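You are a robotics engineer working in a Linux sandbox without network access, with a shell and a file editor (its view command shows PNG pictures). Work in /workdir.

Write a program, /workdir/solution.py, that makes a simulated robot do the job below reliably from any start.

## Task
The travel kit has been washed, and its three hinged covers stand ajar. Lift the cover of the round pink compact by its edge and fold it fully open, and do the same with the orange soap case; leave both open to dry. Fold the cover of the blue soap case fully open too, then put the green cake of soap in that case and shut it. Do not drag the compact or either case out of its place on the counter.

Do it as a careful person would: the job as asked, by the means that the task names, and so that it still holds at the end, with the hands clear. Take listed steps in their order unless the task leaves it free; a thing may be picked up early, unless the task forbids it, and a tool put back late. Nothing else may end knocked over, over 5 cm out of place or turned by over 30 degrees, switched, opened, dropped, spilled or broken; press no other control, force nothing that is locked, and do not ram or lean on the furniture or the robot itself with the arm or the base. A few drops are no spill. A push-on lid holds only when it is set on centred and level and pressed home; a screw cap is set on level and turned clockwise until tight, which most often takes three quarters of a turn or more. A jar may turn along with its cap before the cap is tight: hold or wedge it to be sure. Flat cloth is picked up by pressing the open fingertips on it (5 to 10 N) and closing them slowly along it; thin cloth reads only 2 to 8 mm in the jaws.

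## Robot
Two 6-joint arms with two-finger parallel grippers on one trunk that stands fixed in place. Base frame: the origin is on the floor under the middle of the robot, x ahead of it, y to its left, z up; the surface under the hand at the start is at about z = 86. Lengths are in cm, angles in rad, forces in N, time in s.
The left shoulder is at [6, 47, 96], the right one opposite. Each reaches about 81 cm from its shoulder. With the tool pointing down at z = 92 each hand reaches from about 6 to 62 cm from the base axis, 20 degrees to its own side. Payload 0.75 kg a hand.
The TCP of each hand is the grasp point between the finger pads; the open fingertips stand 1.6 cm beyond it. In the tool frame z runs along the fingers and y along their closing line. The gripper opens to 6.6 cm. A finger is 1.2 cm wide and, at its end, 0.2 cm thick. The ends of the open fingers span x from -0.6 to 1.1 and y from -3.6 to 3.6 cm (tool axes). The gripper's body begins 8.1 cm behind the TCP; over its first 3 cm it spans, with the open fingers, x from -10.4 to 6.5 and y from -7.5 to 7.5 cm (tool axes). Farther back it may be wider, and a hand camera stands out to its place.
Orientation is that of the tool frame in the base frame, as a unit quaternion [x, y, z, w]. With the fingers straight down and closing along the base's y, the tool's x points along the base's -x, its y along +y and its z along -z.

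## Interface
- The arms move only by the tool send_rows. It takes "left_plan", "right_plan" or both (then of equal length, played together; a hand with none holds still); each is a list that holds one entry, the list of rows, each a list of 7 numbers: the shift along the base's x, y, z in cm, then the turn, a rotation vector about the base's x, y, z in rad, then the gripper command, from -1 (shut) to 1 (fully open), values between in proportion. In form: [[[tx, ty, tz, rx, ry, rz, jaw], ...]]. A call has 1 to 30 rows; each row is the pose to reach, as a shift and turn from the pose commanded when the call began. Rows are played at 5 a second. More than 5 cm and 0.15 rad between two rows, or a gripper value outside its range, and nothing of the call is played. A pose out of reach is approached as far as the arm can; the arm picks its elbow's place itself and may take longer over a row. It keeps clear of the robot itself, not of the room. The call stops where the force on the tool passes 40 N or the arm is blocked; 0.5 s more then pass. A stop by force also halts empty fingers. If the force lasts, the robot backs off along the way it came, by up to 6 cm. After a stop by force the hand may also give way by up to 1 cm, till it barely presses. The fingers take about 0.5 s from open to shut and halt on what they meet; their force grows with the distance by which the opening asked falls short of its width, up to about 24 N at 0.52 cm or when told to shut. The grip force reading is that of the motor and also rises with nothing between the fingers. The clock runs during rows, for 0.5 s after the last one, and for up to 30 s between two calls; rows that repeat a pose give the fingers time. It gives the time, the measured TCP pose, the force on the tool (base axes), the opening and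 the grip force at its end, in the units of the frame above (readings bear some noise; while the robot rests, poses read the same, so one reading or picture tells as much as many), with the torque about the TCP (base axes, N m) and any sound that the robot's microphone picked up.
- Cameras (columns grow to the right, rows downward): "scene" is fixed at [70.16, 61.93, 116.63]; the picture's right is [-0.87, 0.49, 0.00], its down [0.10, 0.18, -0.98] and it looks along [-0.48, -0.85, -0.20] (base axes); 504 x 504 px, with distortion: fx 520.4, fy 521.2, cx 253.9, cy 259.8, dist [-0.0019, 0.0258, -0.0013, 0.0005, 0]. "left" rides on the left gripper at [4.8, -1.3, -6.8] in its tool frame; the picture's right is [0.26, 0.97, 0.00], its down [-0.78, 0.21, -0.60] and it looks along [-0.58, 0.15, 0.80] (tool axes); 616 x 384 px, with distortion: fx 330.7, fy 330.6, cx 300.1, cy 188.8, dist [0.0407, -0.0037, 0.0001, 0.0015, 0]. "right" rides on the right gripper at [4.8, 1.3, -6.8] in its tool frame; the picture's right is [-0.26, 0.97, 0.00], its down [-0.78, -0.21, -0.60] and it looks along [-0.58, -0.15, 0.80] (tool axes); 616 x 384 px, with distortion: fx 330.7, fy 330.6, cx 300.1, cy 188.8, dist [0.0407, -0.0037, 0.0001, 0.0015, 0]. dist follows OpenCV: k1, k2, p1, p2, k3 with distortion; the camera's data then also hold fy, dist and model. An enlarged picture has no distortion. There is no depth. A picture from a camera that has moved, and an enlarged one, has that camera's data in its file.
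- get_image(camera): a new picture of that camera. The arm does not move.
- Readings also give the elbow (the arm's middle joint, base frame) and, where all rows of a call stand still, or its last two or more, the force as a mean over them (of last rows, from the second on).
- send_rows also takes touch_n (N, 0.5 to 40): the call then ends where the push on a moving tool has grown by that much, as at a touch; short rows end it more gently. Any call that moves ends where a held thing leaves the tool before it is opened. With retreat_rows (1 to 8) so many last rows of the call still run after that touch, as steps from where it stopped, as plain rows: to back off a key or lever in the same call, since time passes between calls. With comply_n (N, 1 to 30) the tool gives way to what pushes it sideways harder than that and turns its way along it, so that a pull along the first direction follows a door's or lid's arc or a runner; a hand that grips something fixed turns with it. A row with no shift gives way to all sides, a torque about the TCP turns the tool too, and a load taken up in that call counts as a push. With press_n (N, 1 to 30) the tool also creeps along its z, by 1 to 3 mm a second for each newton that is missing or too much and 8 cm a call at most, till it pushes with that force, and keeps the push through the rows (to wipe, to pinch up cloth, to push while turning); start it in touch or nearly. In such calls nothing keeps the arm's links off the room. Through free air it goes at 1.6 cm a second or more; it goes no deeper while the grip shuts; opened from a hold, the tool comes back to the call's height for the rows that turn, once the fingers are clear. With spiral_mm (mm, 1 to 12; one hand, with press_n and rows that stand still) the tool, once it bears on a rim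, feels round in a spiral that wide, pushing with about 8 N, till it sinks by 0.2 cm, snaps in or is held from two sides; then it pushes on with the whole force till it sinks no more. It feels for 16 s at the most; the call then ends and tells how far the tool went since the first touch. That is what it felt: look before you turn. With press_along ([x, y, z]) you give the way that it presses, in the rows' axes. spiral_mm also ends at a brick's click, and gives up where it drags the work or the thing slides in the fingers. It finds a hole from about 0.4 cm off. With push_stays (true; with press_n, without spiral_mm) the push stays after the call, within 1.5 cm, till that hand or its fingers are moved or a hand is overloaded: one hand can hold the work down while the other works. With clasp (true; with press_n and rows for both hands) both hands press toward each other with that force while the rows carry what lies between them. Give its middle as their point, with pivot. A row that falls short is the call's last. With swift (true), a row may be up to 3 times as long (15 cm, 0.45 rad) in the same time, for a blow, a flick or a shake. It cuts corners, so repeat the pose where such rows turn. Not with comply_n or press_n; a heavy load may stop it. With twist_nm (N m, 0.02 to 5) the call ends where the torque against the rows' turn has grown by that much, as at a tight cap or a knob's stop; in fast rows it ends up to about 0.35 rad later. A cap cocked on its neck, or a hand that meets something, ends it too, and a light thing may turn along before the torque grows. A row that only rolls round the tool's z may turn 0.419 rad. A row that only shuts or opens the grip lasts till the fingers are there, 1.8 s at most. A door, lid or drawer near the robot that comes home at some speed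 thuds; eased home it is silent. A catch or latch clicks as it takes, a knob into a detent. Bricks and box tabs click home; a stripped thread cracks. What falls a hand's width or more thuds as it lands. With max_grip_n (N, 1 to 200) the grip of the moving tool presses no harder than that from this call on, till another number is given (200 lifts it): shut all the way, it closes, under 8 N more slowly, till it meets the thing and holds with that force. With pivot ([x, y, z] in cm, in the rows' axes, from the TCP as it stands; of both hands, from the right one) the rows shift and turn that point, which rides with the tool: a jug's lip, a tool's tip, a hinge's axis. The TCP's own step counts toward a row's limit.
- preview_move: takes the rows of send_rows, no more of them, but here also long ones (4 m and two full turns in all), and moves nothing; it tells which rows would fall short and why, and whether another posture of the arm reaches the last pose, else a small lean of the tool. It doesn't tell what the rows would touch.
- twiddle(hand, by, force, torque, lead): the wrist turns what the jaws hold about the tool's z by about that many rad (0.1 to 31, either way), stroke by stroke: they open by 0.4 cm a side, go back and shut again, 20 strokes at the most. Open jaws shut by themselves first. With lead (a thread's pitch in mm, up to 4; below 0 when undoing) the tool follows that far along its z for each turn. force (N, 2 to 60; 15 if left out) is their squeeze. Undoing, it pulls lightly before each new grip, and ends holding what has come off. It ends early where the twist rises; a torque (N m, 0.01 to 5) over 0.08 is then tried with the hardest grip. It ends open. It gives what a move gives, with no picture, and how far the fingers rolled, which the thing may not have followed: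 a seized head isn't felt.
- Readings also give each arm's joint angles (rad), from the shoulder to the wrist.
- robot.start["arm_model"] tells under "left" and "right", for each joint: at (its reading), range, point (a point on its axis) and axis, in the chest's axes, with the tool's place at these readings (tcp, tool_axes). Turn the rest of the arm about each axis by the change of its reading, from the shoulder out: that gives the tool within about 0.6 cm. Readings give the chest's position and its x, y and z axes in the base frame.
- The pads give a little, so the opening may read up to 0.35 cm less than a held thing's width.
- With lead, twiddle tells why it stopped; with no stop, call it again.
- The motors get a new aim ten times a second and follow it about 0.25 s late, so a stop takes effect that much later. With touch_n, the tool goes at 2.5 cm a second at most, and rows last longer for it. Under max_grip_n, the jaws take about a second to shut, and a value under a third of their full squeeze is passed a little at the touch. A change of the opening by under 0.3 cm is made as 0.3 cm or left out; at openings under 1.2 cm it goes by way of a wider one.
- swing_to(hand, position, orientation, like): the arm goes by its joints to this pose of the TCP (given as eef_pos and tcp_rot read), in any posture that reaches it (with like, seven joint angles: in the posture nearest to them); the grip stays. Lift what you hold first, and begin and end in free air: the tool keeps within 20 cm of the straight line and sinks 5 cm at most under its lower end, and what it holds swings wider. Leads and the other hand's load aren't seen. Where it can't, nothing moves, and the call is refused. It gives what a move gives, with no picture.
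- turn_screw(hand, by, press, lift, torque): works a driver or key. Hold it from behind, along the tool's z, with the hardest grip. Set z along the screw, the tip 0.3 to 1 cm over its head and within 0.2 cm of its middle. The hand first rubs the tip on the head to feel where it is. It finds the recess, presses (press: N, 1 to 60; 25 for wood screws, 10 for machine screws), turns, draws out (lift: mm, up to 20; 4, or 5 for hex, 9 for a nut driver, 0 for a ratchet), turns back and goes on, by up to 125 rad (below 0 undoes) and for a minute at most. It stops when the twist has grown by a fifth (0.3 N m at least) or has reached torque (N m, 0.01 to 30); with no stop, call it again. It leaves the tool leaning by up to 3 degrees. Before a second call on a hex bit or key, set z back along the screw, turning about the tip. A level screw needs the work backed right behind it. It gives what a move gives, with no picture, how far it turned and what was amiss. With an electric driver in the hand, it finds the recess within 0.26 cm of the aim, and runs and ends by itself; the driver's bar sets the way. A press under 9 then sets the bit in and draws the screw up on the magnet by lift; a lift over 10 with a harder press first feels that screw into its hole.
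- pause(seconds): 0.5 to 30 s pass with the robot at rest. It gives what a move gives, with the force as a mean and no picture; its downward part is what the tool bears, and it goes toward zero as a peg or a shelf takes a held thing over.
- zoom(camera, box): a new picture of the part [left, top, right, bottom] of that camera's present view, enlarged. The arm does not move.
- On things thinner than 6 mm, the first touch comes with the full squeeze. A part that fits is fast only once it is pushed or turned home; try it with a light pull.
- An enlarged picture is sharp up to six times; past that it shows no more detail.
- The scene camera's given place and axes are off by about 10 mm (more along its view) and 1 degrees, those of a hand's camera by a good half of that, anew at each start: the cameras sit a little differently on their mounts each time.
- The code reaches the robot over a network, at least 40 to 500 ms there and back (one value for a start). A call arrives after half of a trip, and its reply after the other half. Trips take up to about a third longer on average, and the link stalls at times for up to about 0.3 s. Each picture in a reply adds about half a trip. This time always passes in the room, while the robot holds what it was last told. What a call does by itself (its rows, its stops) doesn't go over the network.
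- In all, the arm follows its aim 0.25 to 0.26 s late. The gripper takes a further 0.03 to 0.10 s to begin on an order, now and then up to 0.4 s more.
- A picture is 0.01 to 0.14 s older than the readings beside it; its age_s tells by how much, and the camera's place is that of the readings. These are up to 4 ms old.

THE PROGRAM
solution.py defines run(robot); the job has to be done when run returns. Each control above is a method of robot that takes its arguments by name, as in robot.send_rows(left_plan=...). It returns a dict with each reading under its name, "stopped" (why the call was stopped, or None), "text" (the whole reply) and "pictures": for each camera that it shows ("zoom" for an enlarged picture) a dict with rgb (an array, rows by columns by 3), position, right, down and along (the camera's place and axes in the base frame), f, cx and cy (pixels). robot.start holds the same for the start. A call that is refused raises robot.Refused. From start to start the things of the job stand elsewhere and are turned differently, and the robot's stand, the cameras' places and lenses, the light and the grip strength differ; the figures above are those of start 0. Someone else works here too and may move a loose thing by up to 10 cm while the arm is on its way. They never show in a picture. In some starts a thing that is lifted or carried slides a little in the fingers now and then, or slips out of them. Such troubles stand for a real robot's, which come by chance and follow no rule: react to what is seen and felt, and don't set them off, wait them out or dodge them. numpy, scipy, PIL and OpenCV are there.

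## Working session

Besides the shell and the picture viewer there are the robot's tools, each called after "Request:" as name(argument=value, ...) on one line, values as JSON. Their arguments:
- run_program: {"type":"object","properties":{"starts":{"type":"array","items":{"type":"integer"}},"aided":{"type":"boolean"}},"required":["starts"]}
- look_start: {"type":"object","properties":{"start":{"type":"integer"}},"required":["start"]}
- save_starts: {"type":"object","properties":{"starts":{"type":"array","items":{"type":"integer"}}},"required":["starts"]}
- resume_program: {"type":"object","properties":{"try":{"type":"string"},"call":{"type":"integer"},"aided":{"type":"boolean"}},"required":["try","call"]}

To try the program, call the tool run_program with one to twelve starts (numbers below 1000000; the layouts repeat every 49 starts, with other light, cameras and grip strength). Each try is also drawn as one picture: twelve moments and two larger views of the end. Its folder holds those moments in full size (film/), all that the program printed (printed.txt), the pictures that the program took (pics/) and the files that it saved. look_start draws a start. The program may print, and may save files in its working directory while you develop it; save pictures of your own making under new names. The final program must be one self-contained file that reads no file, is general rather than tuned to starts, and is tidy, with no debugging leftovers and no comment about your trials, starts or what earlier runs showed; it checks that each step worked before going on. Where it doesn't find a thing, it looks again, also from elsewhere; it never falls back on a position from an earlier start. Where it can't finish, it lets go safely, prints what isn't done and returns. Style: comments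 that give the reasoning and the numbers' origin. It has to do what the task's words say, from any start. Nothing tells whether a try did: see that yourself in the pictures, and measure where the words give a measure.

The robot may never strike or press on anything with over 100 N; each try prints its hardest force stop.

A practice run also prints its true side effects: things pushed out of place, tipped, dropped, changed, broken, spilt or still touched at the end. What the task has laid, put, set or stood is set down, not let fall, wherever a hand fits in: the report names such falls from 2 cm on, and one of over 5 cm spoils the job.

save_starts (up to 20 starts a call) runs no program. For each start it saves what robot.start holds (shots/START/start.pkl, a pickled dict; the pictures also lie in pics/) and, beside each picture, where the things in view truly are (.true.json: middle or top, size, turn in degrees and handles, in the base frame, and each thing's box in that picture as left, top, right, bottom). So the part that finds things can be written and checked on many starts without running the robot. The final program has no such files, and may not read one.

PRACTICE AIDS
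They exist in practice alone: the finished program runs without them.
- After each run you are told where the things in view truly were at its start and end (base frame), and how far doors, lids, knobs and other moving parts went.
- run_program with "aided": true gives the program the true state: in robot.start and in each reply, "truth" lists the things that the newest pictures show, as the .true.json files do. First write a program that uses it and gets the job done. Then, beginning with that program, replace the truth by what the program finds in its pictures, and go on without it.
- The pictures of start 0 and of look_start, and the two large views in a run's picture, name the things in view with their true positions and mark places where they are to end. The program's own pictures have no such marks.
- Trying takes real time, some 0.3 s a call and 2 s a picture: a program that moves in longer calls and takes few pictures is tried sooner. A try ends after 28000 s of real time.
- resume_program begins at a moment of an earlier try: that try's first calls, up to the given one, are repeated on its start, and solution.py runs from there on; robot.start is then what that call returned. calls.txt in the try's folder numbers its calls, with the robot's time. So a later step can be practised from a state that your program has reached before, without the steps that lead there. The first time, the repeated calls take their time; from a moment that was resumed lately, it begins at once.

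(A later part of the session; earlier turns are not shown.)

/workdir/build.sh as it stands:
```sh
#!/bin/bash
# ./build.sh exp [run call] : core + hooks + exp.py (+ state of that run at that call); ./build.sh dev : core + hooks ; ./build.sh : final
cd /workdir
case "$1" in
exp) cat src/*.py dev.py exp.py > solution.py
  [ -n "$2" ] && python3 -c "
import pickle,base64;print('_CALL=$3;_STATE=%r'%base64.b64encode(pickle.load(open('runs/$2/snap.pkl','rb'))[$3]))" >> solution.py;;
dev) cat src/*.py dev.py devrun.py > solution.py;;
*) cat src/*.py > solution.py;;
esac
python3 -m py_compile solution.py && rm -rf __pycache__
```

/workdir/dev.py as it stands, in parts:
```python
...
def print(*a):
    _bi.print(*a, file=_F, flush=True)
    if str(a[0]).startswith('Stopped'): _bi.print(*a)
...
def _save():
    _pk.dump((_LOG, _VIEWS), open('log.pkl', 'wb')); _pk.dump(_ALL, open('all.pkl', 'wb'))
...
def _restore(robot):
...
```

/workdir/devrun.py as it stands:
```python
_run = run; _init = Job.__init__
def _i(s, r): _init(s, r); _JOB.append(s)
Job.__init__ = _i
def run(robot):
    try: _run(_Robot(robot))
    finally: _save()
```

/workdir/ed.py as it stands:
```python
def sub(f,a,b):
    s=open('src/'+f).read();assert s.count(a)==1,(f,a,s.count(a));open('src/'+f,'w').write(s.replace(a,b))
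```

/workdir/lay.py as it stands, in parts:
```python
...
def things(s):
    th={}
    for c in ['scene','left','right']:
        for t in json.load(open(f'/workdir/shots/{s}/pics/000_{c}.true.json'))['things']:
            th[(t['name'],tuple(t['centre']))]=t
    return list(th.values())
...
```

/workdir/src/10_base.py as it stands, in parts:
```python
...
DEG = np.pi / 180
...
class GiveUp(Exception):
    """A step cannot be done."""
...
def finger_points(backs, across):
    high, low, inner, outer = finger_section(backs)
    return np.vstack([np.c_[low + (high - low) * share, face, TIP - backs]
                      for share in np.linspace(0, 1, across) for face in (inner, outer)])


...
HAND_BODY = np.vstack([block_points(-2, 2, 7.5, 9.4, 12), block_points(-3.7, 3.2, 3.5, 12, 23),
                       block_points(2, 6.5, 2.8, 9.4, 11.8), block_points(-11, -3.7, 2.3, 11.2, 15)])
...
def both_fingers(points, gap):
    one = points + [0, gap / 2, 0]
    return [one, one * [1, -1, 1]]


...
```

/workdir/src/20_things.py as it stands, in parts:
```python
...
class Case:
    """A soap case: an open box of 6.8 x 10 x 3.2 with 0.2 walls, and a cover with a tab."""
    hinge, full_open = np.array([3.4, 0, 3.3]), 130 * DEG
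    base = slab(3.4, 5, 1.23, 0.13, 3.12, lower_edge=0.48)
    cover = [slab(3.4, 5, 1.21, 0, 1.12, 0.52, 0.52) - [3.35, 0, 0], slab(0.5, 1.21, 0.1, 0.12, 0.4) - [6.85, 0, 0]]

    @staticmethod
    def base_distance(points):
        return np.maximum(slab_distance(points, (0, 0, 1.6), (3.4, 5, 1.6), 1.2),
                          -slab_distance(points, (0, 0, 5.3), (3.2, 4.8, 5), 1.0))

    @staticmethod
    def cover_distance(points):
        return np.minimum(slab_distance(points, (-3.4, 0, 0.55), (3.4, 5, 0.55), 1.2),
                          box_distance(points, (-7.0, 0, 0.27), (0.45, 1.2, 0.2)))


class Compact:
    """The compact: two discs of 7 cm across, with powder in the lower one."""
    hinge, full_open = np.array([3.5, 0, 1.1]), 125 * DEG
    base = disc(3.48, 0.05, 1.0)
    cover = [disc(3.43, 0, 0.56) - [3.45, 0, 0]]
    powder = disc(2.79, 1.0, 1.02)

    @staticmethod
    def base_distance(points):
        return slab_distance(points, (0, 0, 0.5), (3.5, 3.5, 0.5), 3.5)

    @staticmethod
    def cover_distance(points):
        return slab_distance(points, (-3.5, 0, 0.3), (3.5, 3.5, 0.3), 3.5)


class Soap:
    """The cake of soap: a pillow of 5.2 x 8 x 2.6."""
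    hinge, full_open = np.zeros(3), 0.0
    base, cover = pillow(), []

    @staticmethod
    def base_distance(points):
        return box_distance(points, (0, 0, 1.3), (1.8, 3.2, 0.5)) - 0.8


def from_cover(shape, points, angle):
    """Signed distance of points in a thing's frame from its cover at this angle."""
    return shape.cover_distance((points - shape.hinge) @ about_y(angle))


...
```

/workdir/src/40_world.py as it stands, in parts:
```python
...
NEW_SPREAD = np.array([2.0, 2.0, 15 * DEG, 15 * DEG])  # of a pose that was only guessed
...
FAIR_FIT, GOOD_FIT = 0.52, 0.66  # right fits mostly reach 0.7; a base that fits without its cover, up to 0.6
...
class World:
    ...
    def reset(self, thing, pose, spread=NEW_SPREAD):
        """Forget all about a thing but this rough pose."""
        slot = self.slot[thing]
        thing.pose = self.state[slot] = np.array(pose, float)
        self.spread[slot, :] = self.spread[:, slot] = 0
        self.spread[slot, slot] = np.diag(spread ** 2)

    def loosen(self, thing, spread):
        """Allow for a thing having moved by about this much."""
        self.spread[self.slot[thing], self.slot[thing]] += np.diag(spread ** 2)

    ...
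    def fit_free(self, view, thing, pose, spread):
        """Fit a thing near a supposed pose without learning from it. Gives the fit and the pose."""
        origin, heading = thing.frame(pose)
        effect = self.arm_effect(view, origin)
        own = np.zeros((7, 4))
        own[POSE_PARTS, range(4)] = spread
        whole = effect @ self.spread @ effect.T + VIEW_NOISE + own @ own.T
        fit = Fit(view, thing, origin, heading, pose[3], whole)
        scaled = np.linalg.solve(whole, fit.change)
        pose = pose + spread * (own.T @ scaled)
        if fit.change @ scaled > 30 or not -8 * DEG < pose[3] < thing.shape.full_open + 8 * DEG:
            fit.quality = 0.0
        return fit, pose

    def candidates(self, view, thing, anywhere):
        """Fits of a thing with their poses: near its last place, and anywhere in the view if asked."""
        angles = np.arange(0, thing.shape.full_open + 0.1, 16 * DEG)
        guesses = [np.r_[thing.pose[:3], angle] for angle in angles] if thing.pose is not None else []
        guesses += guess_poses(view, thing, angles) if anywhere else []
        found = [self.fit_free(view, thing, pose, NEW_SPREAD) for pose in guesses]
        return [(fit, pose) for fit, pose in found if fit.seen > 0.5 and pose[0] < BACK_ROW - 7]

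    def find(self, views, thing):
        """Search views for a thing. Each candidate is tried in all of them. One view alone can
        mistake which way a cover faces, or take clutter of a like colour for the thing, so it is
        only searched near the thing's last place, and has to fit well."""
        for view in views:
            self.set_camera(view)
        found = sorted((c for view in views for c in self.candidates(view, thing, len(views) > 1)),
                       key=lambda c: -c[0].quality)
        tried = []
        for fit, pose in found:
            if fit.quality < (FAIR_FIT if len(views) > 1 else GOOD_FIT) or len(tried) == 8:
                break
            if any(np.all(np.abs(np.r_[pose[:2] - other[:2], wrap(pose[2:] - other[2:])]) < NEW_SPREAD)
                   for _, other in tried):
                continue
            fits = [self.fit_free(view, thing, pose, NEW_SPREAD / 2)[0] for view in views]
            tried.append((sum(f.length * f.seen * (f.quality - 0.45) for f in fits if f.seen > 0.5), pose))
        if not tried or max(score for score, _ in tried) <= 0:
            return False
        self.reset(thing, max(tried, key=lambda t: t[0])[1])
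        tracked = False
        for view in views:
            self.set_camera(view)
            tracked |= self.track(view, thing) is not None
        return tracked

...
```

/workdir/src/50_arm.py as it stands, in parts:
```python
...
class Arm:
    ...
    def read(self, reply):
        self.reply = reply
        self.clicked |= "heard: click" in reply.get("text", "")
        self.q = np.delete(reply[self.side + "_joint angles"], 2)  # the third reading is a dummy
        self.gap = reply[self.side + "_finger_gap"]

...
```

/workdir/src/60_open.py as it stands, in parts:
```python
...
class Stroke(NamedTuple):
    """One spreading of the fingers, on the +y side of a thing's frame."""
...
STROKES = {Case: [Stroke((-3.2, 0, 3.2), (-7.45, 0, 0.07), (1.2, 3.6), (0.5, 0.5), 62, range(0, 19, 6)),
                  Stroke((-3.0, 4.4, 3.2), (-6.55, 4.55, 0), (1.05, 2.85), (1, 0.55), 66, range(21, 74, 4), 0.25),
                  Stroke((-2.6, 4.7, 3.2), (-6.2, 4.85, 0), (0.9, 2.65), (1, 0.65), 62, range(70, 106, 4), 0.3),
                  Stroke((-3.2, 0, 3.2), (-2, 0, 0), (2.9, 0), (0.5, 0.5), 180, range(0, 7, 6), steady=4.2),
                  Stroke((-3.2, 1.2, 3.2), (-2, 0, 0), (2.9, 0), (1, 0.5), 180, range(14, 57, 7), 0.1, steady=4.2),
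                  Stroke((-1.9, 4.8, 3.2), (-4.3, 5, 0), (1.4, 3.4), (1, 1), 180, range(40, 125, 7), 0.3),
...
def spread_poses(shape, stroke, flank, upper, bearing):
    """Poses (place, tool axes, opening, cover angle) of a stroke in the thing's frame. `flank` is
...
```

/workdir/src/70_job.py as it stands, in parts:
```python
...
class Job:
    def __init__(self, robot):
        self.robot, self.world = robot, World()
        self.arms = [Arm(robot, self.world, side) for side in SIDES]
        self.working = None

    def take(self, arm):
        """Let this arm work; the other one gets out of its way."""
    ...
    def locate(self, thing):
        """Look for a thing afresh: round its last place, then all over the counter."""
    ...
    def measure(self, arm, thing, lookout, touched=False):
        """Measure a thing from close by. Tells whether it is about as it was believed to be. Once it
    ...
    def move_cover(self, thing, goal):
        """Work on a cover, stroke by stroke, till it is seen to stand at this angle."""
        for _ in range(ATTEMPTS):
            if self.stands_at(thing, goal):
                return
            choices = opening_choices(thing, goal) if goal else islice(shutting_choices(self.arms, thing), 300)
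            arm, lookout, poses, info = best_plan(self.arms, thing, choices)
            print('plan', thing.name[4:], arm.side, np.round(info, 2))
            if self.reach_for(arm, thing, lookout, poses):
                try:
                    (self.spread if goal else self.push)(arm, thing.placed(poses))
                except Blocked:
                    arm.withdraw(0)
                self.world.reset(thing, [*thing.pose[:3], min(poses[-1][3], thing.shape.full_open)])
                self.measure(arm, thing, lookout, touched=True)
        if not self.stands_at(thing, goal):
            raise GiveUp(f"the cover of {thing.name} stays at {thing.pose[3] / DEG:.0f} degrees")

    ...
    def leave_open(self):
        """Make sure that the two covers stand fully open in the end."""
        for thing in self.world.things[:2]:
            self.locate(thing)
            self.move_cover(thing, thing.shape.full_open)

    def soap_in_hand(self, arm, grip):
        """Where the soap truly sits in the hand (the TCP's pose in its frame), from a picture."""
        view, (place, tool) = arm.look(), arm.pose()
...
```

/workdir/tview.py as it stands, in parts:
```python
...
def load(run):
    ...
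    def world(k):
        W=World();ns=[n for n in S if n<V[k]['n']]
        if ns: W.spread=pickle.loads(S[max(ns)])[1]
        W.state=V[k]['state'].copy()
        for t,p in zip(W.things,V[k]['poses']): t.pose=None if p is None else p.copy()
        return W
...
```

```bash
cd /workdir; python3 - <<'E'
from ed import sub
sub('20_things.py','hinge, full_open = np.array([3.4, 0, 3.3]), 130 * DEG','hinge, least_open, full_open = np.array([3.4, 0, 3.3]), 0.0, 130 * DEG')
sub('20_things.py','''    """The compact: two discs of 7 cm across, with powder in the lower one."""
    hinge, full_open = np.array([3.5, 0, 1.1]), 125 * DEG''','''    """The compact: two discs of 7 cm across, with powder in the lower one. It stands ajar, and is
    never taken to be shut, for its base alone has that outline too."""
    hinge, least_open, full_open = np.array([3.5, 0, 1.1]), 32 * DEG, 125 * DEG''')
sub('20_things.py','hinge, full_open = np.zeros(3), 0.0','hinge, least_open, full_open = np.zeros(3), 0.0, 0.0')
sub('40_world.py','not -8 * DEG < pose[3] < thing.shape.full_open + 8 * DEG','not thing.shape.least_open - 8 * DEG < pose[3] < thing.shape.full_open + 8 * DEG')
sub('40_world.py','angles = np.arange(0, thing.shape.full_open + 0.1, 16 * DEG)','angles = np.arange(thing.shape.least_open, thing.shape.full_open + 0.1, 16 * DEG)')
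sub('40_world.py','if fit.quality < (FAIR_FIT if len(views) > 1 else GOOD_FIT) or len(tried) == 8:','if fit.quality < FAIR_FIT or len(tried) == 8:')
sub('40_world.py','''for _, other in tried):''','''for *_, other in tried):''')
sub('40_world.py','''for f in fits if f.seen > 0.5), pose))
        if not tried or max(score for score, _ in tried) <= 0:
            return False
        self.reset(thing, max(tried, key=lambda t: t[0])[1])''','''for f in fits if f.seen > 0.5), fit.quality, pose))
        score, quality, pose = max(tried, key=lambda t: t[0], default=(0, 0, None))
        if score <= 0 or (len(views) == 1 and quality < GOOD_FIT):
            return False
        self.reset(thing, pose)''')
sub('70_job.py','''        self.working = None
''','''        self.working = None
        self.lookouts = {}  # for each thing, the arm and posture from which its cover was last measured
''')
sub('70_job.py','''            print('plan', thing.name[4:], arm.side, np.round(info, 2))
''','''            self.lookouts[thing] = arm, lookout
            print('plan', thing.name[4:], arm.side, np.round(info, 2))
''')
sub('70_job.py','''        for thing in self.world.things[:2]:
            self.locate(thing)
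''','''        for thing in self.world.things[:2]:
            if thing in self.lookouts:
                arm, lookout = self.lookouts[thing]
                self.world.loosen(thing, NEW_SPREAD / 5)
                self.measure(arm, thing, lookout)
''')
E
grep -n "def set_opening" -A3 src/50_arm.py; cat > exp.py <<'E'
def run(robot):
    try:
        J = _restore(robot); W = J.world
        old = opening_choices
        def only(th, goal):
            for c in old(th, goal):
                if th.pose[3] > 45 * DEG or WANT(c[2]): yield c
        globals()['opening_choices'] = only
        J.move_cover(W.blue, Case.full_open)
    except GiveUp as e: print('Stopped', e)
    finally: _save()
WANT = lambda i: i[0] == 2 and i[3] == 90
E
python3 -c "
import pickle;print(list(pickle.load(open('runs/032_start130/snap.pkl','rb'))))"; ./build.sh exp 032_start130 88
```

```text
141:    def set_opening(self, opening, **options):
142-        if opening != self.opening or options:
143-            self.send([(self.command, opening)] * 3, **options)
144-
[25, 43, 47, 67, 69, 86, 88]
```

Request:
resume_program(try="032_start130", call=88, aided=true)

```text
start 130: the program ran to its end; ended at 276 s after 53 calls; force stops 0; side effects: soap case tipped; soap case was pushed out of place; soap case is still touched; picture: runs/034_start130/film.png
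truly, at the start (base frame, cm): compact lid middle [46.5, -9.6, 90.0], turned to 50.0 degrees (shut 0.0, open 125.0); soap case lid middle [37.5, 12.1, 91.5], turned to 29.8 degrees (shut 0.0, open 130.0); soap case lid middle [35.7, 23.4, 91.5], turned to 29.8 degrees (shut 0.0, open 130.0); cake of soap middle [31.7, -7.5, 87.3], turned -50.0 degrees; soap case middle [37.6, 12.8, 87.6], turned 174.0 degrees; soap case middle [35.0, 23.4, 87.6], turned -90.0 degrees; powder compact middle [45.0, -9.6, 86.5], turned -90.0 degrees; press stud middle [51.5, 24.2, 86.7], turned -100.0 degrees; press stud middle [51.8, 26.8, 86.7], turned -88.0 degrees; press stud middle [51.6, 21.5, 86.7], turned -96.0 degrees; tailor chalk middle [49.9, 35.9, 86.3], turned 20.0 degrees; press stud middle [54.1, 24.4, 86.7], turned -100.0 degrees; press stud middle [54.2, 26.9, 86.7], turned -99.0 degrees; stud tray middle [53.9, 23.0, 86.7], turned -90.0 degrees; press stud middle [54.1, 21.6, 86.7], turned -91.0 degrees; thread spool middle [50.9, 44.0, 88.6], turned 0.0 degrees
truly, at the end (base frame, cm): compact lid middle [50.7, -9.0, 89.8], turned to 125.0 degrees (shut 0.0, open 125.0); soap case lid middle [33.2, 49.9, 109.8], turned to 85.1 degrees (shut 0.0, open 130.0); soap case lid middle [40.7, 23.7, 91.6], turned to 130.0 degrees (shut 0.0, open 130.0); cake of soap middle [31.7, -7.5, 87.3], turned -50.0 degrees; soap case middle [30.0, 44.7, 108.4], turned -55.0 degrees; thimble middle [48.9, 50.0, 87.1], turned 0.0 degrees; thread spool middle [50.9, 44.0, 88.6], turned 0.0 degrees; soap case middle [34.7, 23.7, 87.6], turned -90.0 degrees; tailor chalk middle [49.9, 35.9, 86.3], turned 20.0 degrees; leather tab middle [51.9, 60.0, 86.2], turned -86.0 degrees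; thread spool middle [58.9, 45.0, 88.6], turned 0.0 degrees; press stud middle [51.8, 26.8, 86.7], turned -88.0 degrees; bobbin middle [58.9, 38.0, 86.6], turned 0.0 degrees; press stud middle [51.5, 24.2, 86.7], turned -100.0 degrees; press stud middle [54.2, 26.9, 86.7], turned -99.0 degrees; measuring jug middle [54.9, -34.6, 93.2], turned -60.0 degrees
truly, parts that move: compact lid turns from 0 (shut) to 125 (open) degrees: 50 at the start, 49.9 to 125 on the way, 125 at the end; soap case lid turns from 0 (shut) to 130 (open) degrees: 29.8 at the start, 29.8 to 29.8 on the way, 29.8 at the end; soap case lid turns from 0 (shut) to 130 (open) degrees: 29.8 at the start, 29.8 to 29.8 on the way, 29.8 at the end; peg jaw turns from 0 (shut) to 22 (open) degrees: -0 at the start, -0 to -0 on the way, -0 at the end; soap case lid turns from 0 (shut) to 130 (open) degrees: 29.8 at the start, 29.8 to 29.8 on the way, 29.8 at the end; soap case lid turns from 0 (shut) to 130 (open) degrees: 51.5 at the start, 51.5 to 51.5 on the way, 51.5 at the end; soap case lid turns from 0 (shut) to 130 (open) degrees: 55 at the start, 55 to 58.8 on the way, 58.8 at the end; soap case lid turns from 0 (shut) to 130 (open) degrees: 61.9 at the start, 61.9 to 130 on the way, 130 at the end
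Stopped the blue case is nowhere to be seen
```

```bash
cd /workdir; head -18 runs/034_start130/dev.log | cut -c1-150; python3 tcontact.py 034_start130 88 104 2
```

```text
plan blue case left [ 2.   -1.    1.   90.    2.02  0.32  0.87  0.02  3.8 ]
#89 e[0 0 0] gap 6.6/6.6 F[-2 10  0] g0 37.6 12.8 87.6 174 0 29.8 |
 #90 view 50 blue case q 0.89 seen 1.00 est [ 37.69  12.59 173.68  29.9 ] chg [0.03 0.03 0.01] true [37.6, 12.8, 87.6, 174.0, 0, 29.8]
#92 e[0 1 1] gap 0.0/0.0 F[-4  6  3] g17 37.6 12.8 87.6 174 0 29.8 |
 #93 entry 51 blue case q 0.91 seen 0.68 est [ 37.65  12.6  173.64  29.81] chg [-0.05  0.01  0.02] true [37.6, 12.8, 87.6, 174.0, 0, 29.8]
#94 e[-1  2  1] gap 0.0/0.0 F[-6  9  3] g18 37.6 12.8 87.6 174 0 29.8 |
#95 e[-1  1 -1] gap 0.0/0.0 F[-6  9  4] g18 37.6 12.8 87.6 174 0 29.8 |
#96 e[ 2 -3  9] gap 0.0/0.0 F[ 0 -5 14] g17 37.6 12.8 87.6 174 0 29.8 |
#97 e[ 2 -1  7] gap 0.0/0.0 F[ 0 -4 -3] g18 37.6 12.9 87.8 174 3 29.8 |
sunk 0.02
#99 e[ 0 -2  6] gap 3.2/3.3 F[  2 -10  -2] g0 36.9 11.9 88.7 162 13 71.4 |
#100 e[ 1 -1  6] gap 3.6/3.7 F[ 1 -8  0] g0 36.8 11.8 88.7 160 13 76.5 |
#101 e[ 1 -1  7] gap 4.0/4.1 F[-1 -6 -1] g0 36.7 11.7 88.7 158 14 81.8 |
#102 e[ 0 -2  1] gap 3.6/3.6 F[ 0  3 -4] g0 37.2 11.5 89 161 14 82.2 |
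#104 e[-1  2 -3] gap 0.0/0.0 F[  6 -11  -7] g18 34.3 13 90.1 164 29 82.6 |
#105 e[-2  0 -1] gap 0.0/0.0 F[ 1 -3 -8] g17 33.4 15.9 92.9 -178 21 82.6 |
#109 e[0 0 0] gap 6.6/6.6 F[ -9  12 -12] g0 34.7 23.7 87.6 -90 0 130 |
#111 e[ 0  1 -1] gap 6.6/6.6 F[ 2 -1  5] g0 27.9 9.6 102 -63 64 84.9 |
94 gap 0.0 a 29.8 yaw 0.0 ez 1 | low 1.04 [-2.94 -4.94  4.23] b0.00 s0.0 | up 0.88 [-6.01 -5.72 -0.44] b1.65 s0.0
95 gap 0.0 a 29.8 yaw 0.0 ez -1 | low 0.01 [-3.22 -3.75  3.21] b0.00 s0.4 | up 0.32 [-5.65 -5.27 -0.18] b2.90 s0.1
96 gap 0.0 a 29.8 yaw 0.0 ez 9 | low -0.02 [-3.22 -3.62  3.18] b0.00 s0.5 | up 0.25 [-5.7  -5.21 -0.13] b3.00 s0.2
97 gap 0.0 a 29.8 yaw 0.0 ez 7 | low -0.06 [-3.26 -3.62  3.13] b0.00 s0.5 | up 0.26 [-5.75 -5.21 -0.14] b3.05 s0.2
99 gap 3.2 a 71.4 yaw -12.0 ez 6 | low -0.09 [-2.69 -4.79  3.11] b0.80 s0.1 | up 0.90 [-5.47 -5.61 -0.66] b3.70 s0.0
100 gap 3.6 a 76.5 yaw -14.0 ez 6 | low -0.09 [-2.77 -4.73  3.11] b0.75 s0.1 | up 0.89 [-5.6  -5.58 -0.68] b3.90 s0.0
101 gap 4.0 a 81.8 yaw -16.0 ez 7 | low -0.08 [-2.66 -4.82  3.09] b0.80 s0.0 | up 0.83 [-5.73 -5.52 -0.64] b4.05 s0.0
102 gap 3.6 a 82.2 yaw -13.0 ez 1 | low 0.39 [-2.58 -4.98  3.59] b0.85 s0.0 | up 1.31 [-5.82 -5.77 -1.05] b3.75 s0.0
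104 gap 0.0 a 82.6 yaw -10.0 ez -3 | low 2.96 [-1.68 -5.37  6.13] b1.15 s0.0 | up 3.05 [-5.52 -6.76 -2.49] b3.30 s0.0
```

```bash
cd /workdir; cat > exp.py <<'E'
def run(robot):
    try:
        J = _restore(robot); W = J.world
        old = opening_choices
        def only(th, goal):
            for c in old(th, goal):
                if th.pose[3] > 45 * DEG or WANT(c[2]): yield c
        globals()['opening_choices'] = only
        def locate(th): raise GiveUp('lost')
        J.locate = locate
        J.move_cover(W.blue, Case.full_open)
    except GiveUp as e: print('Stopped', e)
    finally: _save()
WANT = lambda i: i[0] == 1 and i[3] == 65
E
./build.sh exp 032_start130 88
```

```text
(no output)
```

Request:
resume_program(try="032_start130", call=88, aided=true)

```text
start 130: the program ran to its end; ended at 250 s after 38 calls; force stops 0; side effects: none; picture: runs/035_start130/film.png
truly, at the start (base frame, cm): compact lid middle [46.5, -9.6, 90.0], turned to 50.0 degrees (shut 0.0, open 125.0); soap case lid middle [37.5, 12.1, 91.5], turned to 29.8 degrees (shut 0.0, open 130.0); soap case lid middle [35.7, 23.4, 91.5], turned to 29.8 degrees (shut 0.0, open 130.0); cake of soap middle [31.7, -7.5, 87.3], turned -50.0 degrees; soap case middle [37.6, 12.8, 87.6], turned 174.0 degrees; soap case middle [35.0, 23.4, 87.6], turned -90.0 degrees; powder compact middle [45.0, -9.6, 86.5], turned -90.0 degrees; press stud middle [51.5, 24.2, 86.7], turned -100.0 degrees; press stud middle [51.8, 26.8, 86.7], turned -88.0 degrees; press stud middle [51.6, 21.5, 86.7], turned -96.0 degrees; tailor chalk middle [49.9, 35.9, 86.3], turned 20.0 degrees; press stud middle [54.1, 24.4, 86.7], turned -100.0 degrees; press stud middle [54.2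, 26.9, 86.7], turned -99.0 degrees; stud tray middle [53.9, 23.0, 86.7], turned -90.0 degrees; press stud middle [54.1, 21.6, 86.7], turned -91.0 degrees; thread spool middle [50.9, 44.0, 88.6], turned 0.0 degrees
truly, at the end (base frame, cm): compact lid middle [50.7, -9.0, 89.8], turned to 125.0 degrees (shut 0.0, open 125.0); soap case lid middle [36.3, 6.5, 91.6], turned to 130.0 degrees (shut 0.0, open 130.0); soap case lid middle [40.7, 23.6, 91.6], turned to 130.0 degrees (shut 0.0, open 130.0); cake of soap middle [31.7, -7.5, 87.3], turned -50.0 degrees; soap case middle [37.3, 12.4, 87.6], turned 170.0 degrees; soap case middle [34.7, 23.6, 87.6], turned -90.0 degrees; press stud middle [51.6, 21.5, 86.7], turned -96.0 degrees; press stud middle [51.5, 24.2, 86.7], turned -100.0 degrees; press stud middle [51.8, 26.8, 86.7], turned -88.0 degrees; press stud middle [54.1, 21.6, 86.7], turned -91.0 degrees; stud tray middle [53.9, 23.0, 86.7], turned -90.0 degrees; press stud middle [54.1, 24.4, 86.7], turned -100.0 degrees; press stud middle [54.2, 26.9, 86.7], turned -99.0 degrees; tailor chalk middle [49.9, 35.9, 86.3], turned 20.0 degrees; thread spool middle [50.9, 44.0, 88.6], turned 0.0 degrees; powder compact middle [45.0, -9.6, 86.5], turned -84.0 degrees
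truly, parts that move: compact lid turns from 0 (shut) to 125 (open) degrees: 50 at the start, 50 to 125 on the way, 125 at the end; soap case lid turns from 0 (shut) to 130 (open) degrees: 29.8 at the start, 29.8 to 29.8 on the way, 29.8 at the end; soap case lid turns from 0 (shut) to 130 (open) degrees: 29.8 at the start, 29.8 to 29.8 on the way, 29.8 at the end; soap case lid turns from 0 (shut) to 130 (open) degrees: 130 at the start, 130 to 130 on the way, 130 at the end; soap case lid turns from 0 (shut) to 130 (open) degrees: 29.8 at the start, 29.8 to 29.8 on the way, 29.8 at the end; soap case lid turns from 0 (shut) to 130 (open) degrees: 49.6 at the start, 49.6 to 49.6 on the way, 49.6 at the end; soap case lid turns from 0 (shut) to 130 (open) degrees: 62 at the start, 62 to 71.4 on the way, 71.4 at the end; soap case lid turns from 0 (shut) to 130 (open) degrees: 71.4 at the start, 71.4 to 71.4 on the way, 71.4 at the end
```

```bash
cd /workdir; python3 sm.py 035; python3 tcontact.py 035_start130 88 103 2; grep -A8 "entry 51" runs/035_start130/dev.log | cut -c1-120
```

```text
035_start130 2 plans
   #89 blue l 1 -1 1 65 a30>71 d0.2 y-4 ez9
   #108 blue l 5 -1 1 75 a71>130 d0.5 y0 ez7
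94 gap 0.0 a 29.8 yaw 0.0 ez 1 | low 0.97 [-3.11 -4.49  4.17] b0.00 s0.0 | up 1.08 [-6.86 -5.37 -0.7 ] b1.80 s0.3
95 gap 0.0 a 29.8 yaw 0.0 ez 0 | low 0.08 [-2.96 -4.32  3.28] b0.80 s0.0 | up 0.47 [-6.62 -4.99 -0.3 ] b3.10 s0.4
96 gap 0.0 a 29.8 yaw -1.0 ez 8 | low -0.08 [-2.83 -4.68  3.02] b1.20 s0.0 | up 0.32 [-6.44 -4.97 -0.21] b3.40 s0.5
97 gap 0.0 a 29.8 yaw -1.0 ez 7 | low -0.10 [-2.87 -4.67  3.02] b1.25 s0.1 | up 0.30 [-6.54 -4.89 -0.19] b3.45 s0.5
99 gap 3.8 a 62.0 yaw -4.0 ez 11 | low -0.05 [-2.71 -4.78  3.15] b1.30 s0.0 | up -0.03 [-5.2  -4.96  0.03] b2.50 s0.0
100 gap 4.2 a 66.7 yaw -4.0 ez 11 | low -0.04 [-2.73 -4.72  3.16] b1.30 s0.0 | up -0.02 [-5.31 -4.98  0.04] b2.60 s0.0
101 gap 4.6 a 71.4 yaw -4.0 ez 10 | low -0.08 [-2.75 -4.73  3.1 ] b1.30 s0.0 | up 0.01 [-5.36 -5.01  0.  ] b2.65 s0.0
102 gap 4.2 a 71.4 yaw -4.0 ez -1 | low -0.06 [-2.63 -4.81  3.14] b1.30 s0.0 | up 0.21 [-5.15 -5.08 -0.2 ] b2.65 s0.0
 #93 entry 51 blue case q 0.77 seen 0.55 est [ 37.68  12.56 173.62  29.61] chg [ 0.   -0.06  0.02] true [37.6, 12.8, 87.
#94 e[-2  1  1] gap 0.0/0.0 F[-8  8  2] g17 37.6 12.8 87.6 174 0 29.8 |
#95 e[-2  1  0] gap 0.0/0.0 F[-8  7  4] g18 37.6 12.8 87.6 174 0 29.8 |
#96 e[ 1 -1  8] gap 0.0/0.0 F[ 1 -2 10] g17 37.5 13.1 87.6 173 0 29.8 |
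#97 e[ 1 -2  7] gap 0.0/0.0 F[ 0 -1 11] g18 37.5 13.1 87.6 173 0 29.8 |
sunk 0.26
#99 e[ 2 -3 11] gap 3.8/3.9 F[-2  1  1] g0 37.4 12.9 87.6 170 0 62 |
#100 e[ 2 -2 11] gap 4.2/4.3 F[-2  4  1] g0 37.4 12.9 87.6 170 0 66.7 |
#101 e[ 2 -2 10] gap 4.6/4.7 F[-1  1  2] g0 37.4 12.9 87.6 170 0 71.4 |
```

```bash
cd /workdir
cat > tself2.py <<'E'
import glob
exec(''.join(open(f).read() for f in sorted(glob.glob('src/*.py'))))
TIPP=finger_points(np.arange(0,0.31,0.1),11);FIN=finger_points(np.arange(0,6,0.1),9)
def stats(s,up,b):
    P=spread_poses(Case,s,1,up,b*DEG)
    def tipm(dx):
        return min(Case.base_distance(both_fingers(TIPP,op)[up>0]@t.T+p+[dx,0,0]).min() for p,t,op,a in P[:3])
    p,t,op,a=P[0];F=np.vstack(both_fingers(FIN,0))@t.T+p
    body=HAND_BODY@t.T+p;tip=both_fingers(TIPP,0)[up>0]@t.T+p
    return tipm(0),tipm(-0.2),from_cover(Case,F,29.8*DEG).min(),body[:,2].min(),tip[:,2].min()-3.2,Case.base_distance(both_fingers(FIN,0)[up>0]@t.T+p).min()
if __name__=='__main__':
  S=STROKES[Case]
  for nm,s,bs in [('S1',S[1],(45,61,73,81)),('S2',S[2],(74,86,98))]+[('h%g b%g r%g b%g'%(hx,b0,r,b1),Stroke((hx,hy,3.2),(-r,4.9,0),(b0,b1),(1,0.65),62,None),(74,86,98)) for (hx,hy),b0,r,db in product(((-2.6,4.72),(-2.3,4.8),(-2.0,4.8)),(0.7,0.9),(5.6,5.9,6.2),(1.75,)) for b1 in [b0+db]]:
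    print(nm,' | '.join('b%d%s tip %.2f/%.2f slit %.2f rail %.1f dip %.2f'%(b,'+-'[up<0],*stats(s,up,b)[:5]) for b in bs for up in ((1,-1) if nm[0]=='S' and b in(73,86) else (1,))))
E
timeout 500 python3 tself2.py
```

```text
S1 b45+ tip 0.29/0.18 slit 0.36 rail 4.2 dip -0.30 | b61+ tip 0.15/0.06 slit 0.38 rail 3.8 dip -0.25 | b73+ tip 0.07/-0.00 slit 0.32 rail 3.5 dip -0.21 | b73- tip 0.03/-0.05 slit 0.32 rail 3.3 dip -0.19 | b81+ tip 0.02/-0.04 slit 0.24 rail 3.3 dip -0.19
S2 b74+ tip 0.09/0.03 slit 0.36 rail 3.5 dip -0.21 | b86+ tip 0.03/-0.03 slit 0.28 rail 3.2 dip -0.18 | b86- tip -0.02/-0.07 slit 0.26 rail 3.1 dip -0.17 | b98+ tip -0.01/-0.06 slit 0.14 rail 2.9 dip -0.15
h-2.6 b0.7 r5.6 b2.45 b74+ tip 0.19/0.10 slit -0.01 rail 5.5 dip -0.26 | b86+ tip 0.17/0.08 slit 0.06 rail 4.8 dip -0.21 | b98+ tip 0.13/0.04 slit 0.12 rail 4.1 dip -0.16
h-2.6 b0.7 r5.9 b2.45 b74+ tip 0.13/0.08 slit 0.24 rail 4.7 dip -0.22 | b86+ tip 0.09/0.03 slit 0.26 rail 4.1 dip -0.18 | b98+ tip 0.05/0.00 slit 0.24 rail 3.6 dip -0.14
h-2.6 b0.7 r6.2 b2.45 b74+ tip 0.07/0.02 slit 0.46 rail 3.9 dip -0.19 | b86+ tip 0.03/-0.02 slit 0.38 rail 3.6 dip -0.17 | b98+ tip -0.01/-0.07 slit 0.22 rail 3.3 dip -0.15
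h-2.6 b0.9 r5.6 b2.65 b74+ tip 0.23/0.12 slit -0.05 rail 5.0 dip -0.29 | b86+ tip 0.16/0.09 slit 0.03 rail 4.3 dip -0.23 | b98+ tip 0.13/0.04 slit 0.10 rail 3.6 dip -0.16
h-2.6 b0.9 r5.9 b2.65 b74+ tip 0.15/0.08 slit 0.19 rail 4.2 dip -0.24 | b86+ tip 0.10/0.04 slit 0.21 rail 3.6 dip -0.19 | b98+ tip 0.06/0.01 slit 0.20 rail 3.1 dip -0.14
h-2.6 b0.9 r6.2 b2.65 b74+ tip 0.09/0.05 slit 0.40 rail 3.4 dip -0.20 | b86+ tip 0.04/-0.02 slit 0.33 rail 3.1 dip -0.17 | b98+ tip 0.01/-0.05 slit 0.19 rail 2.8 dip -0.14
h-2.3 b0.7 r5.6 b2.45 b74+ tip 0.24/0.15 slit 0.02 rail 5.0 dip -0.24 | b86+ tip 0.18/0.10 slit 0.09 rail 4.5 dip -0.21 | b98+ tip 0.15/0.07 slit 0.11 rail 3.9 dip -0.17
h-2.3 b0.7 r5.9 b2.45 b74+ tip 0.16/0.07 slit 0.26 rail 4.3 dip -0.21 | b86+ tip 0.08/0.04 slit 0.23 rail 4.0 dip -0.19 | b98+ tip 0.05/-0.00 slit 0.16 rail 3.7 dip -0.17
h-2.3 b0.7 r6.2 b2.45 b74+ tip 0.05/-0.02 slit 0.41 rail 3.7 dip -0.19 | b86+ tip -0.03/-0.06 slit 0.27 rail 3.7 dip -0.19 | b98+ tip -0.06/-0.08 slit 0.07 rail 3.7 dip -0.19
h-2.3 b0.9 r5.6 b2.65 b74+ tip 0.28/0.17 slit -0.01 rail 4.5 dip -0.27 | b86+ tip 0.18/0.11 slit 0.03 rail 4.0 dip -0.22 | b98+ tip 0.15/0.08 slit 0.07 rail 3.4 dip -0.17
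h-2.3 b0.9 r5.9 b2.65 b74+ tip 0.16/0.11 slit 0.19 rail 3.8 dip -0.23 | b86+ tip 0.11/0.04 slit 0.19 rail 3.4 dip -0.20 | b98+ tip 0.04/0.01 slit 0.12 rail 3.1 dip -0.17
h-2.3 b0.9 r6.2 b2.65 b74+ tip 0.07/0.00 slit 0.35 rail 3.2 dip -0.20 | b86+ tip -0.02/-0.04 slit 0.23 rail 3.1 dip -0.20 | b98+ tip -0.06/-0.07 slit 0.04 rail 3.1 dip -0.19
h-2 b0.7 r5.6 b2.45 b74+ tip 0.33/0.20 slit 0.08 rail 4.3 dip -0.21 | b86+ tip 0.20/0.10 slit 0.10 rail 4.0 dip -0.19 | b98+ tip 0.12/0.07 slit 0.09 rail 3.7 dip -0.17
h-2 b0.7 r5.9 b2.45 b74+ tip 0.21/0.08 slit 0.27 rail 3.7 dip -0.19 | b86+ tip 0.07/-0.01 slit 0.19 rail 3.7 dip -0.19 | b98+ tip -0.02/-0.04 slit 0.02 rail 3.6 dip -0.19
h-2 b0.7 r6.2 b2.45 b74+ tip 0.09/-0.04 slit 0.34 rail 3.3 dip -0.19 | b86+ tip -0.07/-0.09 slit 0.15 rail 3.6 dip -0.21 | b98+ tip -0.10/-0.10 slit -0.04 rail 3.9 dip -0.23
h-2 b0.9 r5.6 b2.65 b74+ tip 0.39/0.22 slit 0.02 rail 3.8 dip -0.23 | b86+ tip 0.22/0.13 slit 0.05 rail 3.5 dip -0.20 | b98+ tip 0.15/0.08 slit 0.05 rail 3.1 dip -0.17
h-2 b0.9 r5.9 b2.65 b74+ tip 0.27/0.12 slit 0.20 rail 3.2 dip -0.20 | b86+ tip 0.09/0.01 slit 0.14 rail 3.1 dip -0.20 | b98+ tip 0.01/-0.03 slit -0.00 rail 3.0 dip -0.19
h-2 b0.9 r6.2 b2.65 b74+ tip 0.15/-0.01 slit 0.29 rail 2.8 dip -0.19 | b86+ tip -0.04/-0.09 slit 0.12 rail 3.0 dip -0.21 | b98+ tip -0.08/-0.09 slit -0.06 rail 3.3 dip -0.23
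```

```bash
cd /workdir; cat > tself3.py <<'E'
from tself2 import *
rows=[]
for (hx,hy),b0,r,db,ac in product(((-2.9,4.55),(-2.6,4.72),(-2.3,4.8)),(0.6,0.8,1.0),(5.2,5.5,5.8),(1.0,1.3,1.6),(0.65,1)):
    s=Stroke((hx,hy,3.2),(-r,4.9,0),(b0,b0+db),(1,ac),62,None)
    T=np.array([stats(s,1,b) for b in (78,96)])
    p,t,op,a=spread_poses(Case,s,1,1,87*DEG)[0]
    rows.append((T[:,0].min(),T[:,2].min(),T[:,3].min(),hx,b0,r,db,ac,np.degrees(np.arcsin(-t[2,2])),T[:,5].min()))
for r in sorted(rows,key=lambda r:-r[2]):
    if r[0]>0.15 and r[1]>0.22 and r[2]>1.5: print('tip %.2f slit %.2f rail %.1f  hx %g b0 %g r %g db %g ac %g el %.0f low %.2f'%r)
E
timeout 550 python3 tself3.py | head -30
```

```text
tip 0.21 slit 0.24 rail 3.4  hx -2.3 b0 0.6 r 5.5 db 1.3 ac 0.65 el 40 low 0.00
tip 0.23 slit 0.25 rail 3.0  hx -2.6 b0 0.6 r 5.5 db 1 ac 0.65 el 36 low 0.00
tip 0.16 slit 0.40 rail 2.5  hx -2.9 b0 0.8 r 5.8 db 1.3 ac 0.65 el 34 low 0.00
tip 0.26 slit 0.47 rail 2.5  hx -2.3 b0 0.6 r 5.5 db 1 ac 0.65 el 35 low 0.00
tip 0.31 slit 0.28 rail 2.5  hx -2.6 b0 0.8 r 5.5 db 1 ac 0.65 el 33 low -0.00
tip 0.17 slit 0.46 rail 2.4  hx -2.6 b0 0.8 r 5.8 db 1.3 ac 0.65 el 35 low 0.00
tip 0.15 slit 0.55 rail 2.2  hx -2.9 b0 0.6 r 5.8 db 1 ac 0.65 el 31 low -0.00
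tip 0.19 slit 0.37 rail 2.1  hx -2.9 b0 1 r 5.8 db 1.3 ac 0.65 el 31 low -0.00
tip 0.17 slit 0.73 rail 2.0  hx -2.6 b0 0.6 r 5.8 db 1 ac 0.65 el 32 low -0.00
tip 0.20 slit 0.41 rail 2.0  hx -2.6 b0 1 r 5.8 db 1.3 ac 0.65 el 33 low -0.00
tip 0.35 slit 0.27 rail 2.0  hx -2.6 b0 1 r 5.5 db 1 ac 0.65 el 30 low -0.00
tip 0.15 slit 0.32 rail 1.9  hx -2.6 b0 1 r 5.2 db 1 ac 1 el 35 low -0.00
tip 0.32 slit 0.45 rail 1.9  hx -2.3 b0 0.8 r 5.5 db 1 ac 0.65 el 32 low -0.00
tip 0.19 slit 0.37 rail 1.9  hx -2.3 b0 1 r 5.8 db 1.3 ac 0.65 el 33 low 0.00
tip 0.23 slit 0.57 rail 1.7  hx -2.9 b0 0.8 r 5.8 db 1 ac 0.65 el 29 low -0.01
```

```bash
cd /workdir; python3 - <<'E'
from ed import sub
sub('60_open.py','Stroke((-2.6, 4.7, 3.2), (-6.2, 4.85, 0), (0.9, 2.65), (1, 0.65), 62, range(70, 106, 4), 0.3)','Stroke((-2.6, 4.72, 3.2), (-5.6, 4.9, 0), (0.85, 2.0), (1, 0.65), 66, range(70, 106, 4), 0.3)')
E
python3 - <<'E'
from tself2 import *
for b in (70,78,86,94,102):
  print(b,[np.round(stats(STROKES[Case][2],u,b),2).tolist() for u in (1,-1)])
E
timeout 300 python3 tplan.py 17 22 28 32 36 38 39 40 43 48 33; sed -i 's/^WANT = .*/WANT = lambda i: i[0] == 2 and i[3] == 82/' exp.py; ./build.sh exp 032_start130 88
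```

```text
70 [[0.37, 0.26, 0.25, 3.93, -0.18, 0.01], [0.32, 0.25, 0.3, 3.65, -0.15, 0.01]]
78 [[0.33, 0.23, 0.33, 3.5, -0.14, 0.01], [0.29, 0.2, 0.38, 3.09, -0.1, 0.01]]
86 [[0.29, 0.2, 0.4, 3.03, -0.09, 0.01], [0.26, 0.18, 0.44, 2.55, -0.06, 0.0]]
94 [[0.27, 0.17, 0.45, 2.53, -0.05, 0.0], [0.24, 0.15, 0.49, 2.03, -0.02, 0.0]]
102 [[0.23, 0.15, 0.49, 2.01, -0.01, 0.0], [0.2, 0.13, 0.52, 1.55, 0.02, -0.0]]
17 | r0+ b62 | l0- b6 | l3- b6 | l1+ b53 r1.0 | r5+ b82
22 | r0+ b62 | l0- b12 | l3- b6 | l2- b90 | l6+ b82
28 | r0+ b62 | l0- b12 | l3- b6 | l2+ b90 r1.4 e0.63 | r8+ b103 r0.6 e0.49 x1.0
32 | r0+ b62 | l0- b6 | l3- b6 | l2- b82 r1.0 | l5- b68
36 | r0+ b50 | l0- b6 | l3+ b0 | r2+ b94 r1.1 | r6+ b68
38 | r0+ b62 | l0- b12 | l3- b6 | l2- b102 e0.38 | r6+ b68
39 | r0+ b50 | l0+ b0 | l3+ b0 | l2+ b78 | l6+ b75
40 | r0+ b62 | l0- b12 | l3- b6 | r1+ b73 r0.2 j0.6 | r6- b68
43 | r0+ b62 | l0- b6 | l3- b6 | r2+ b78 r0.8 e0.48 | l6+ b124
48 | r0+ b62 | l0- b12 | l3- b6 | r2+ b102 r-0.3 e0.55 j0.6 x1.0 | l7+ b124 e0.45 j0.8
33 | r0+ b56 | l0- b6 | l3+ b0 | r1- b61 r0.2 e0.44 x1.0 | r8+ b54 r0.0 x1.0
```

Request:
resume_program(try="032_start130", call=88, aided=true)

```text
start 130: the program ran to its end; ended at 248 s after 38 calls; force stops 0; side effects: none; picture: runs/036_start130/film.png
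truly, at the start (base frame, cm): compact lid middle [46.5, -9.6, 90.0], turned to 50.0 degrees (shut 0.0, open 125.0); soap case lid middle [37.5, 12.1, 91.5], turned to 29.8 degrees (shut 0.0, open 130.0); soap case lid middle [35.7, 23.4, 91.5], turned to 29.8 degrees (shut 0.0, open 130.0); cake of soap middle [31.7, -7.5, 87.3], turned -50.0 degrees; soap case middle [37.6, 12.8, 87.6], turned 174.0 degrees; soap case middle [35.0, 23.4, 87.6], turned -90.0 degrees; powder compact middle [45.0, -9.6, 86.5], turned -90.0 degrees; press stud middle [51.5, 24.2, 86.7], turned -100.0 degrees; press stud middle [51.8, 26.8, 86.7], turned -88.0 degrees; press stud middle [51.6, 21.5, 86.7], turned -96.0 degrees; tailor chalk middle [49.9, 35.9, 86.3], turned 20.0 degrees; press stud middle [54.1, 24.4, 86.7], turned -100.0 degrees; press stud middle [54.2, 26.9, 86.7], turned -99.0 degrees; stud tray middle [53.9, 23.0, 86.7], turned -90.0 degrees; press stud middle [54.1, 21.6, 86.7], turned -91.0 degrees; thread spool middle [50.9, 44.0, 88.6], turned 0.0 degrees
truly, at the end (base frame, cm): compact lid middle [50.7, -9.0, 89.8], turned to 125.0 degrees (shut 0.0, open 125.0); soap case lid middle [36.3, 6.2, 91.6], turned to 130.0 degrees (shut 0.0, open 130.0); soap case lid middle [40.7, 23.6, 91.6], turned to 130.0 degrees (shut 0.0, open 130.0); cake of soap middle [31.7, -7.5, 87.3], turned -50.0 degrees; soap case middle [37.4, 12.1, 87.6], turned 170.0 degrees; soap case middle [34.7, 23.6, 87.6], turned -90.0 degrees; press stud middle [51.6, 21.5, 86.7], turned -96.0 degrees; press stud middle [51.5, 24.2, 86.7], turned -100.0 degrees; press stud middle [51.8, 26.8, 86.7], turned -88.0 degrees; press stud middle [54.1, 21.6, 86.7], turned -91.0 degrees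; stud tray middle [53.9, 23.0, 86.7], turned -90.0 degrees; press stud middle [54.1, 24.4, 86.7], turned -100.0 degrees; press stud middle [54.2, 26.9, 86.7], turned -99.0 degrees; tailor chalk middle [49.9, 35.9, 86.3], turned 20.0 degrees; thread spool middle [50.9, 44.0, 88.6], turned 0.0 degrees; powder compact middle [45.0, -9.6, 86.5], turned -84.0 degrees
truly, parts that move: compact lid turns from 0 (shut) to 125 (open) degrees: 50 at the start, 50 to 125 on the way, 125 at the end; soap case lid turns from 0 (shut) to 130 (open) degrees: 29.8 at the start, 29.8 to 29.8 on the way, 29.8 at the end; soap case lid turns from 0 (shut) to 130 (open) degrees: 29.8 at the start, 29.8 to 29.8 on the way, 29.8 at the end; soap case lid turns from 0 (shut) to 130 (open) degrees: 130 at the start, 130 to 130 on the way, 130 at the end; soap case lid turns from 0 (shut) to 130 (open) degrees: 29.8 at the start, 29.8 to 29.8 on the way, 29.8 at the end; soap case lid turns from 0 (shut) to 130 (open) degrees: 43.9 at the start, 43.9 to 43.9 on the way, 43.9 at the end; soap case lid turns from 0 (shut) to 130 (open) degrees: 57.3 at the start, 57.3 to 66.4 on the way, 66.4 at the end; soap case lid turns from 0 (shut) to 130 (open) degrees: 66.4 at the start, 66.4 to 66.4 on the way, 66.4 at the end
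```

```bash
cd /workdir; python3 sm.py 036; python3 tcontact.py 036_start130 88 103 2; grep -A8 "entry 51" runs/036_start130/dev.log | cut -c1-120
```

```text
036_start130 2 plans
   #89 blue l 2 -1 1 82 a30>66 d0.2 y-4 ez8
   #108 blue l 5 -1 1 75 a66>130 d0.5 y0 ez7
94 gap 0.0 a 29.8 yaw 0.0 ez 0 | low 0.97 [-2.82 -5.05  4.15] b0.00 s0.0 | up 1.17 [-6.78 -5.54 -0.74] b1.50 s0.7
95 gap 0.0 a 29.8 yaw 0.0 ez -1 | low 0.04 [-2.61 -4.7   3.24] b0.65 s0.0 | up 0.55 [-6.53 -5.16 -0.32] b2.75 s0.7
96 gap 0.0 a 29.8 yaw 0.0 ez 8 | low -0.09 [-2.61 -4.81  3.1 ] b0.85 s0.0 | up 0.52 [-6.47 -5.15 -0.32] b2.90 s0.7
97 gap 0.0 a 29.8 yaw 0.0 ez 7 | low -0.09 [-2.64 -4.8   3.05] b0.85 s0.0 | up 0.53 [-6.49 -5.15 -0.33] b2.95 s0.7
99 gap 3.8 a 57.3 yaw -3.0 ez 9 | low -0.09 [-2.57 -4.83  3.11] b0.95 s0.0 | up -0.07 [-4.74 -4.93  0.08] b1.80 s0.0
100 gap 4.2 a 62.5 yaw -3.0 ez 9 | low -0.06 [-2.64 -4.85  3.14] b0.95 s0.0 | up -0.03 [-4.93 -4.97  0.03] b1.90 s0.1
101 gap 4.5 a 66.4 yaw -4.0 ez 8 | low -0.10 [-2.53 -4.85  3.09] b0.85 s0.0 | up -0.05 [-4.66 -4.92  0.05] b1.75 s0.0
102 gap 4.1 a 66.4 yaw -4.0 ez -2 | low -0.03 [-2.57 -4.89  3.17] b0.95 s0.0 | up 0.19 [-4.71 -5.1  -0.16] b2.00 s0.0
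 #93 entry 51 blue case q 0.89 seen 0.67 est [ 37.66  12.61 173.58  29.78] chg [-0.03  0.01  0.02] true [37.6, 12.8, 87.
#94 e[-1  2  0] gap 0.0/0.0 F[-6  9  3] g17 37.6 12.8 87.6 174 0 29.8 |
#95 e[-2  1 -1] gap 0.0/0.0 F[-7  9  3] g18 37.6 12.8 87.6 174 0 29.8 |
#96 e[ 1 -2  8] gap 0.0/0.0 F[ 0 -3 14] g18 37.6 12.8 87.6 174 0 29.8 |
#97 e[ 2 -1  7] gap 0.0/0.0 F[ 1 -3 -2] g17 37.6 12.9 87.6 174 1 29.8 |
sunk 0.15
#99 e[ 2 -2  9] gap 3.8/3.9 F[-2  2  0] g0 37.4 12.7 87.6 171 0 57.3 |
#100 e[ 2 -2  9] gap 4.2/4.3 F[-3  2 -1] g0 37.4 12.6 87.6 171 0 62.5 |
#101 e[ 2 -2  8] gap 4.5/4.7 F[-3  3  1] g0 37.5 12.6 87.6 170 0 66.4 |
```

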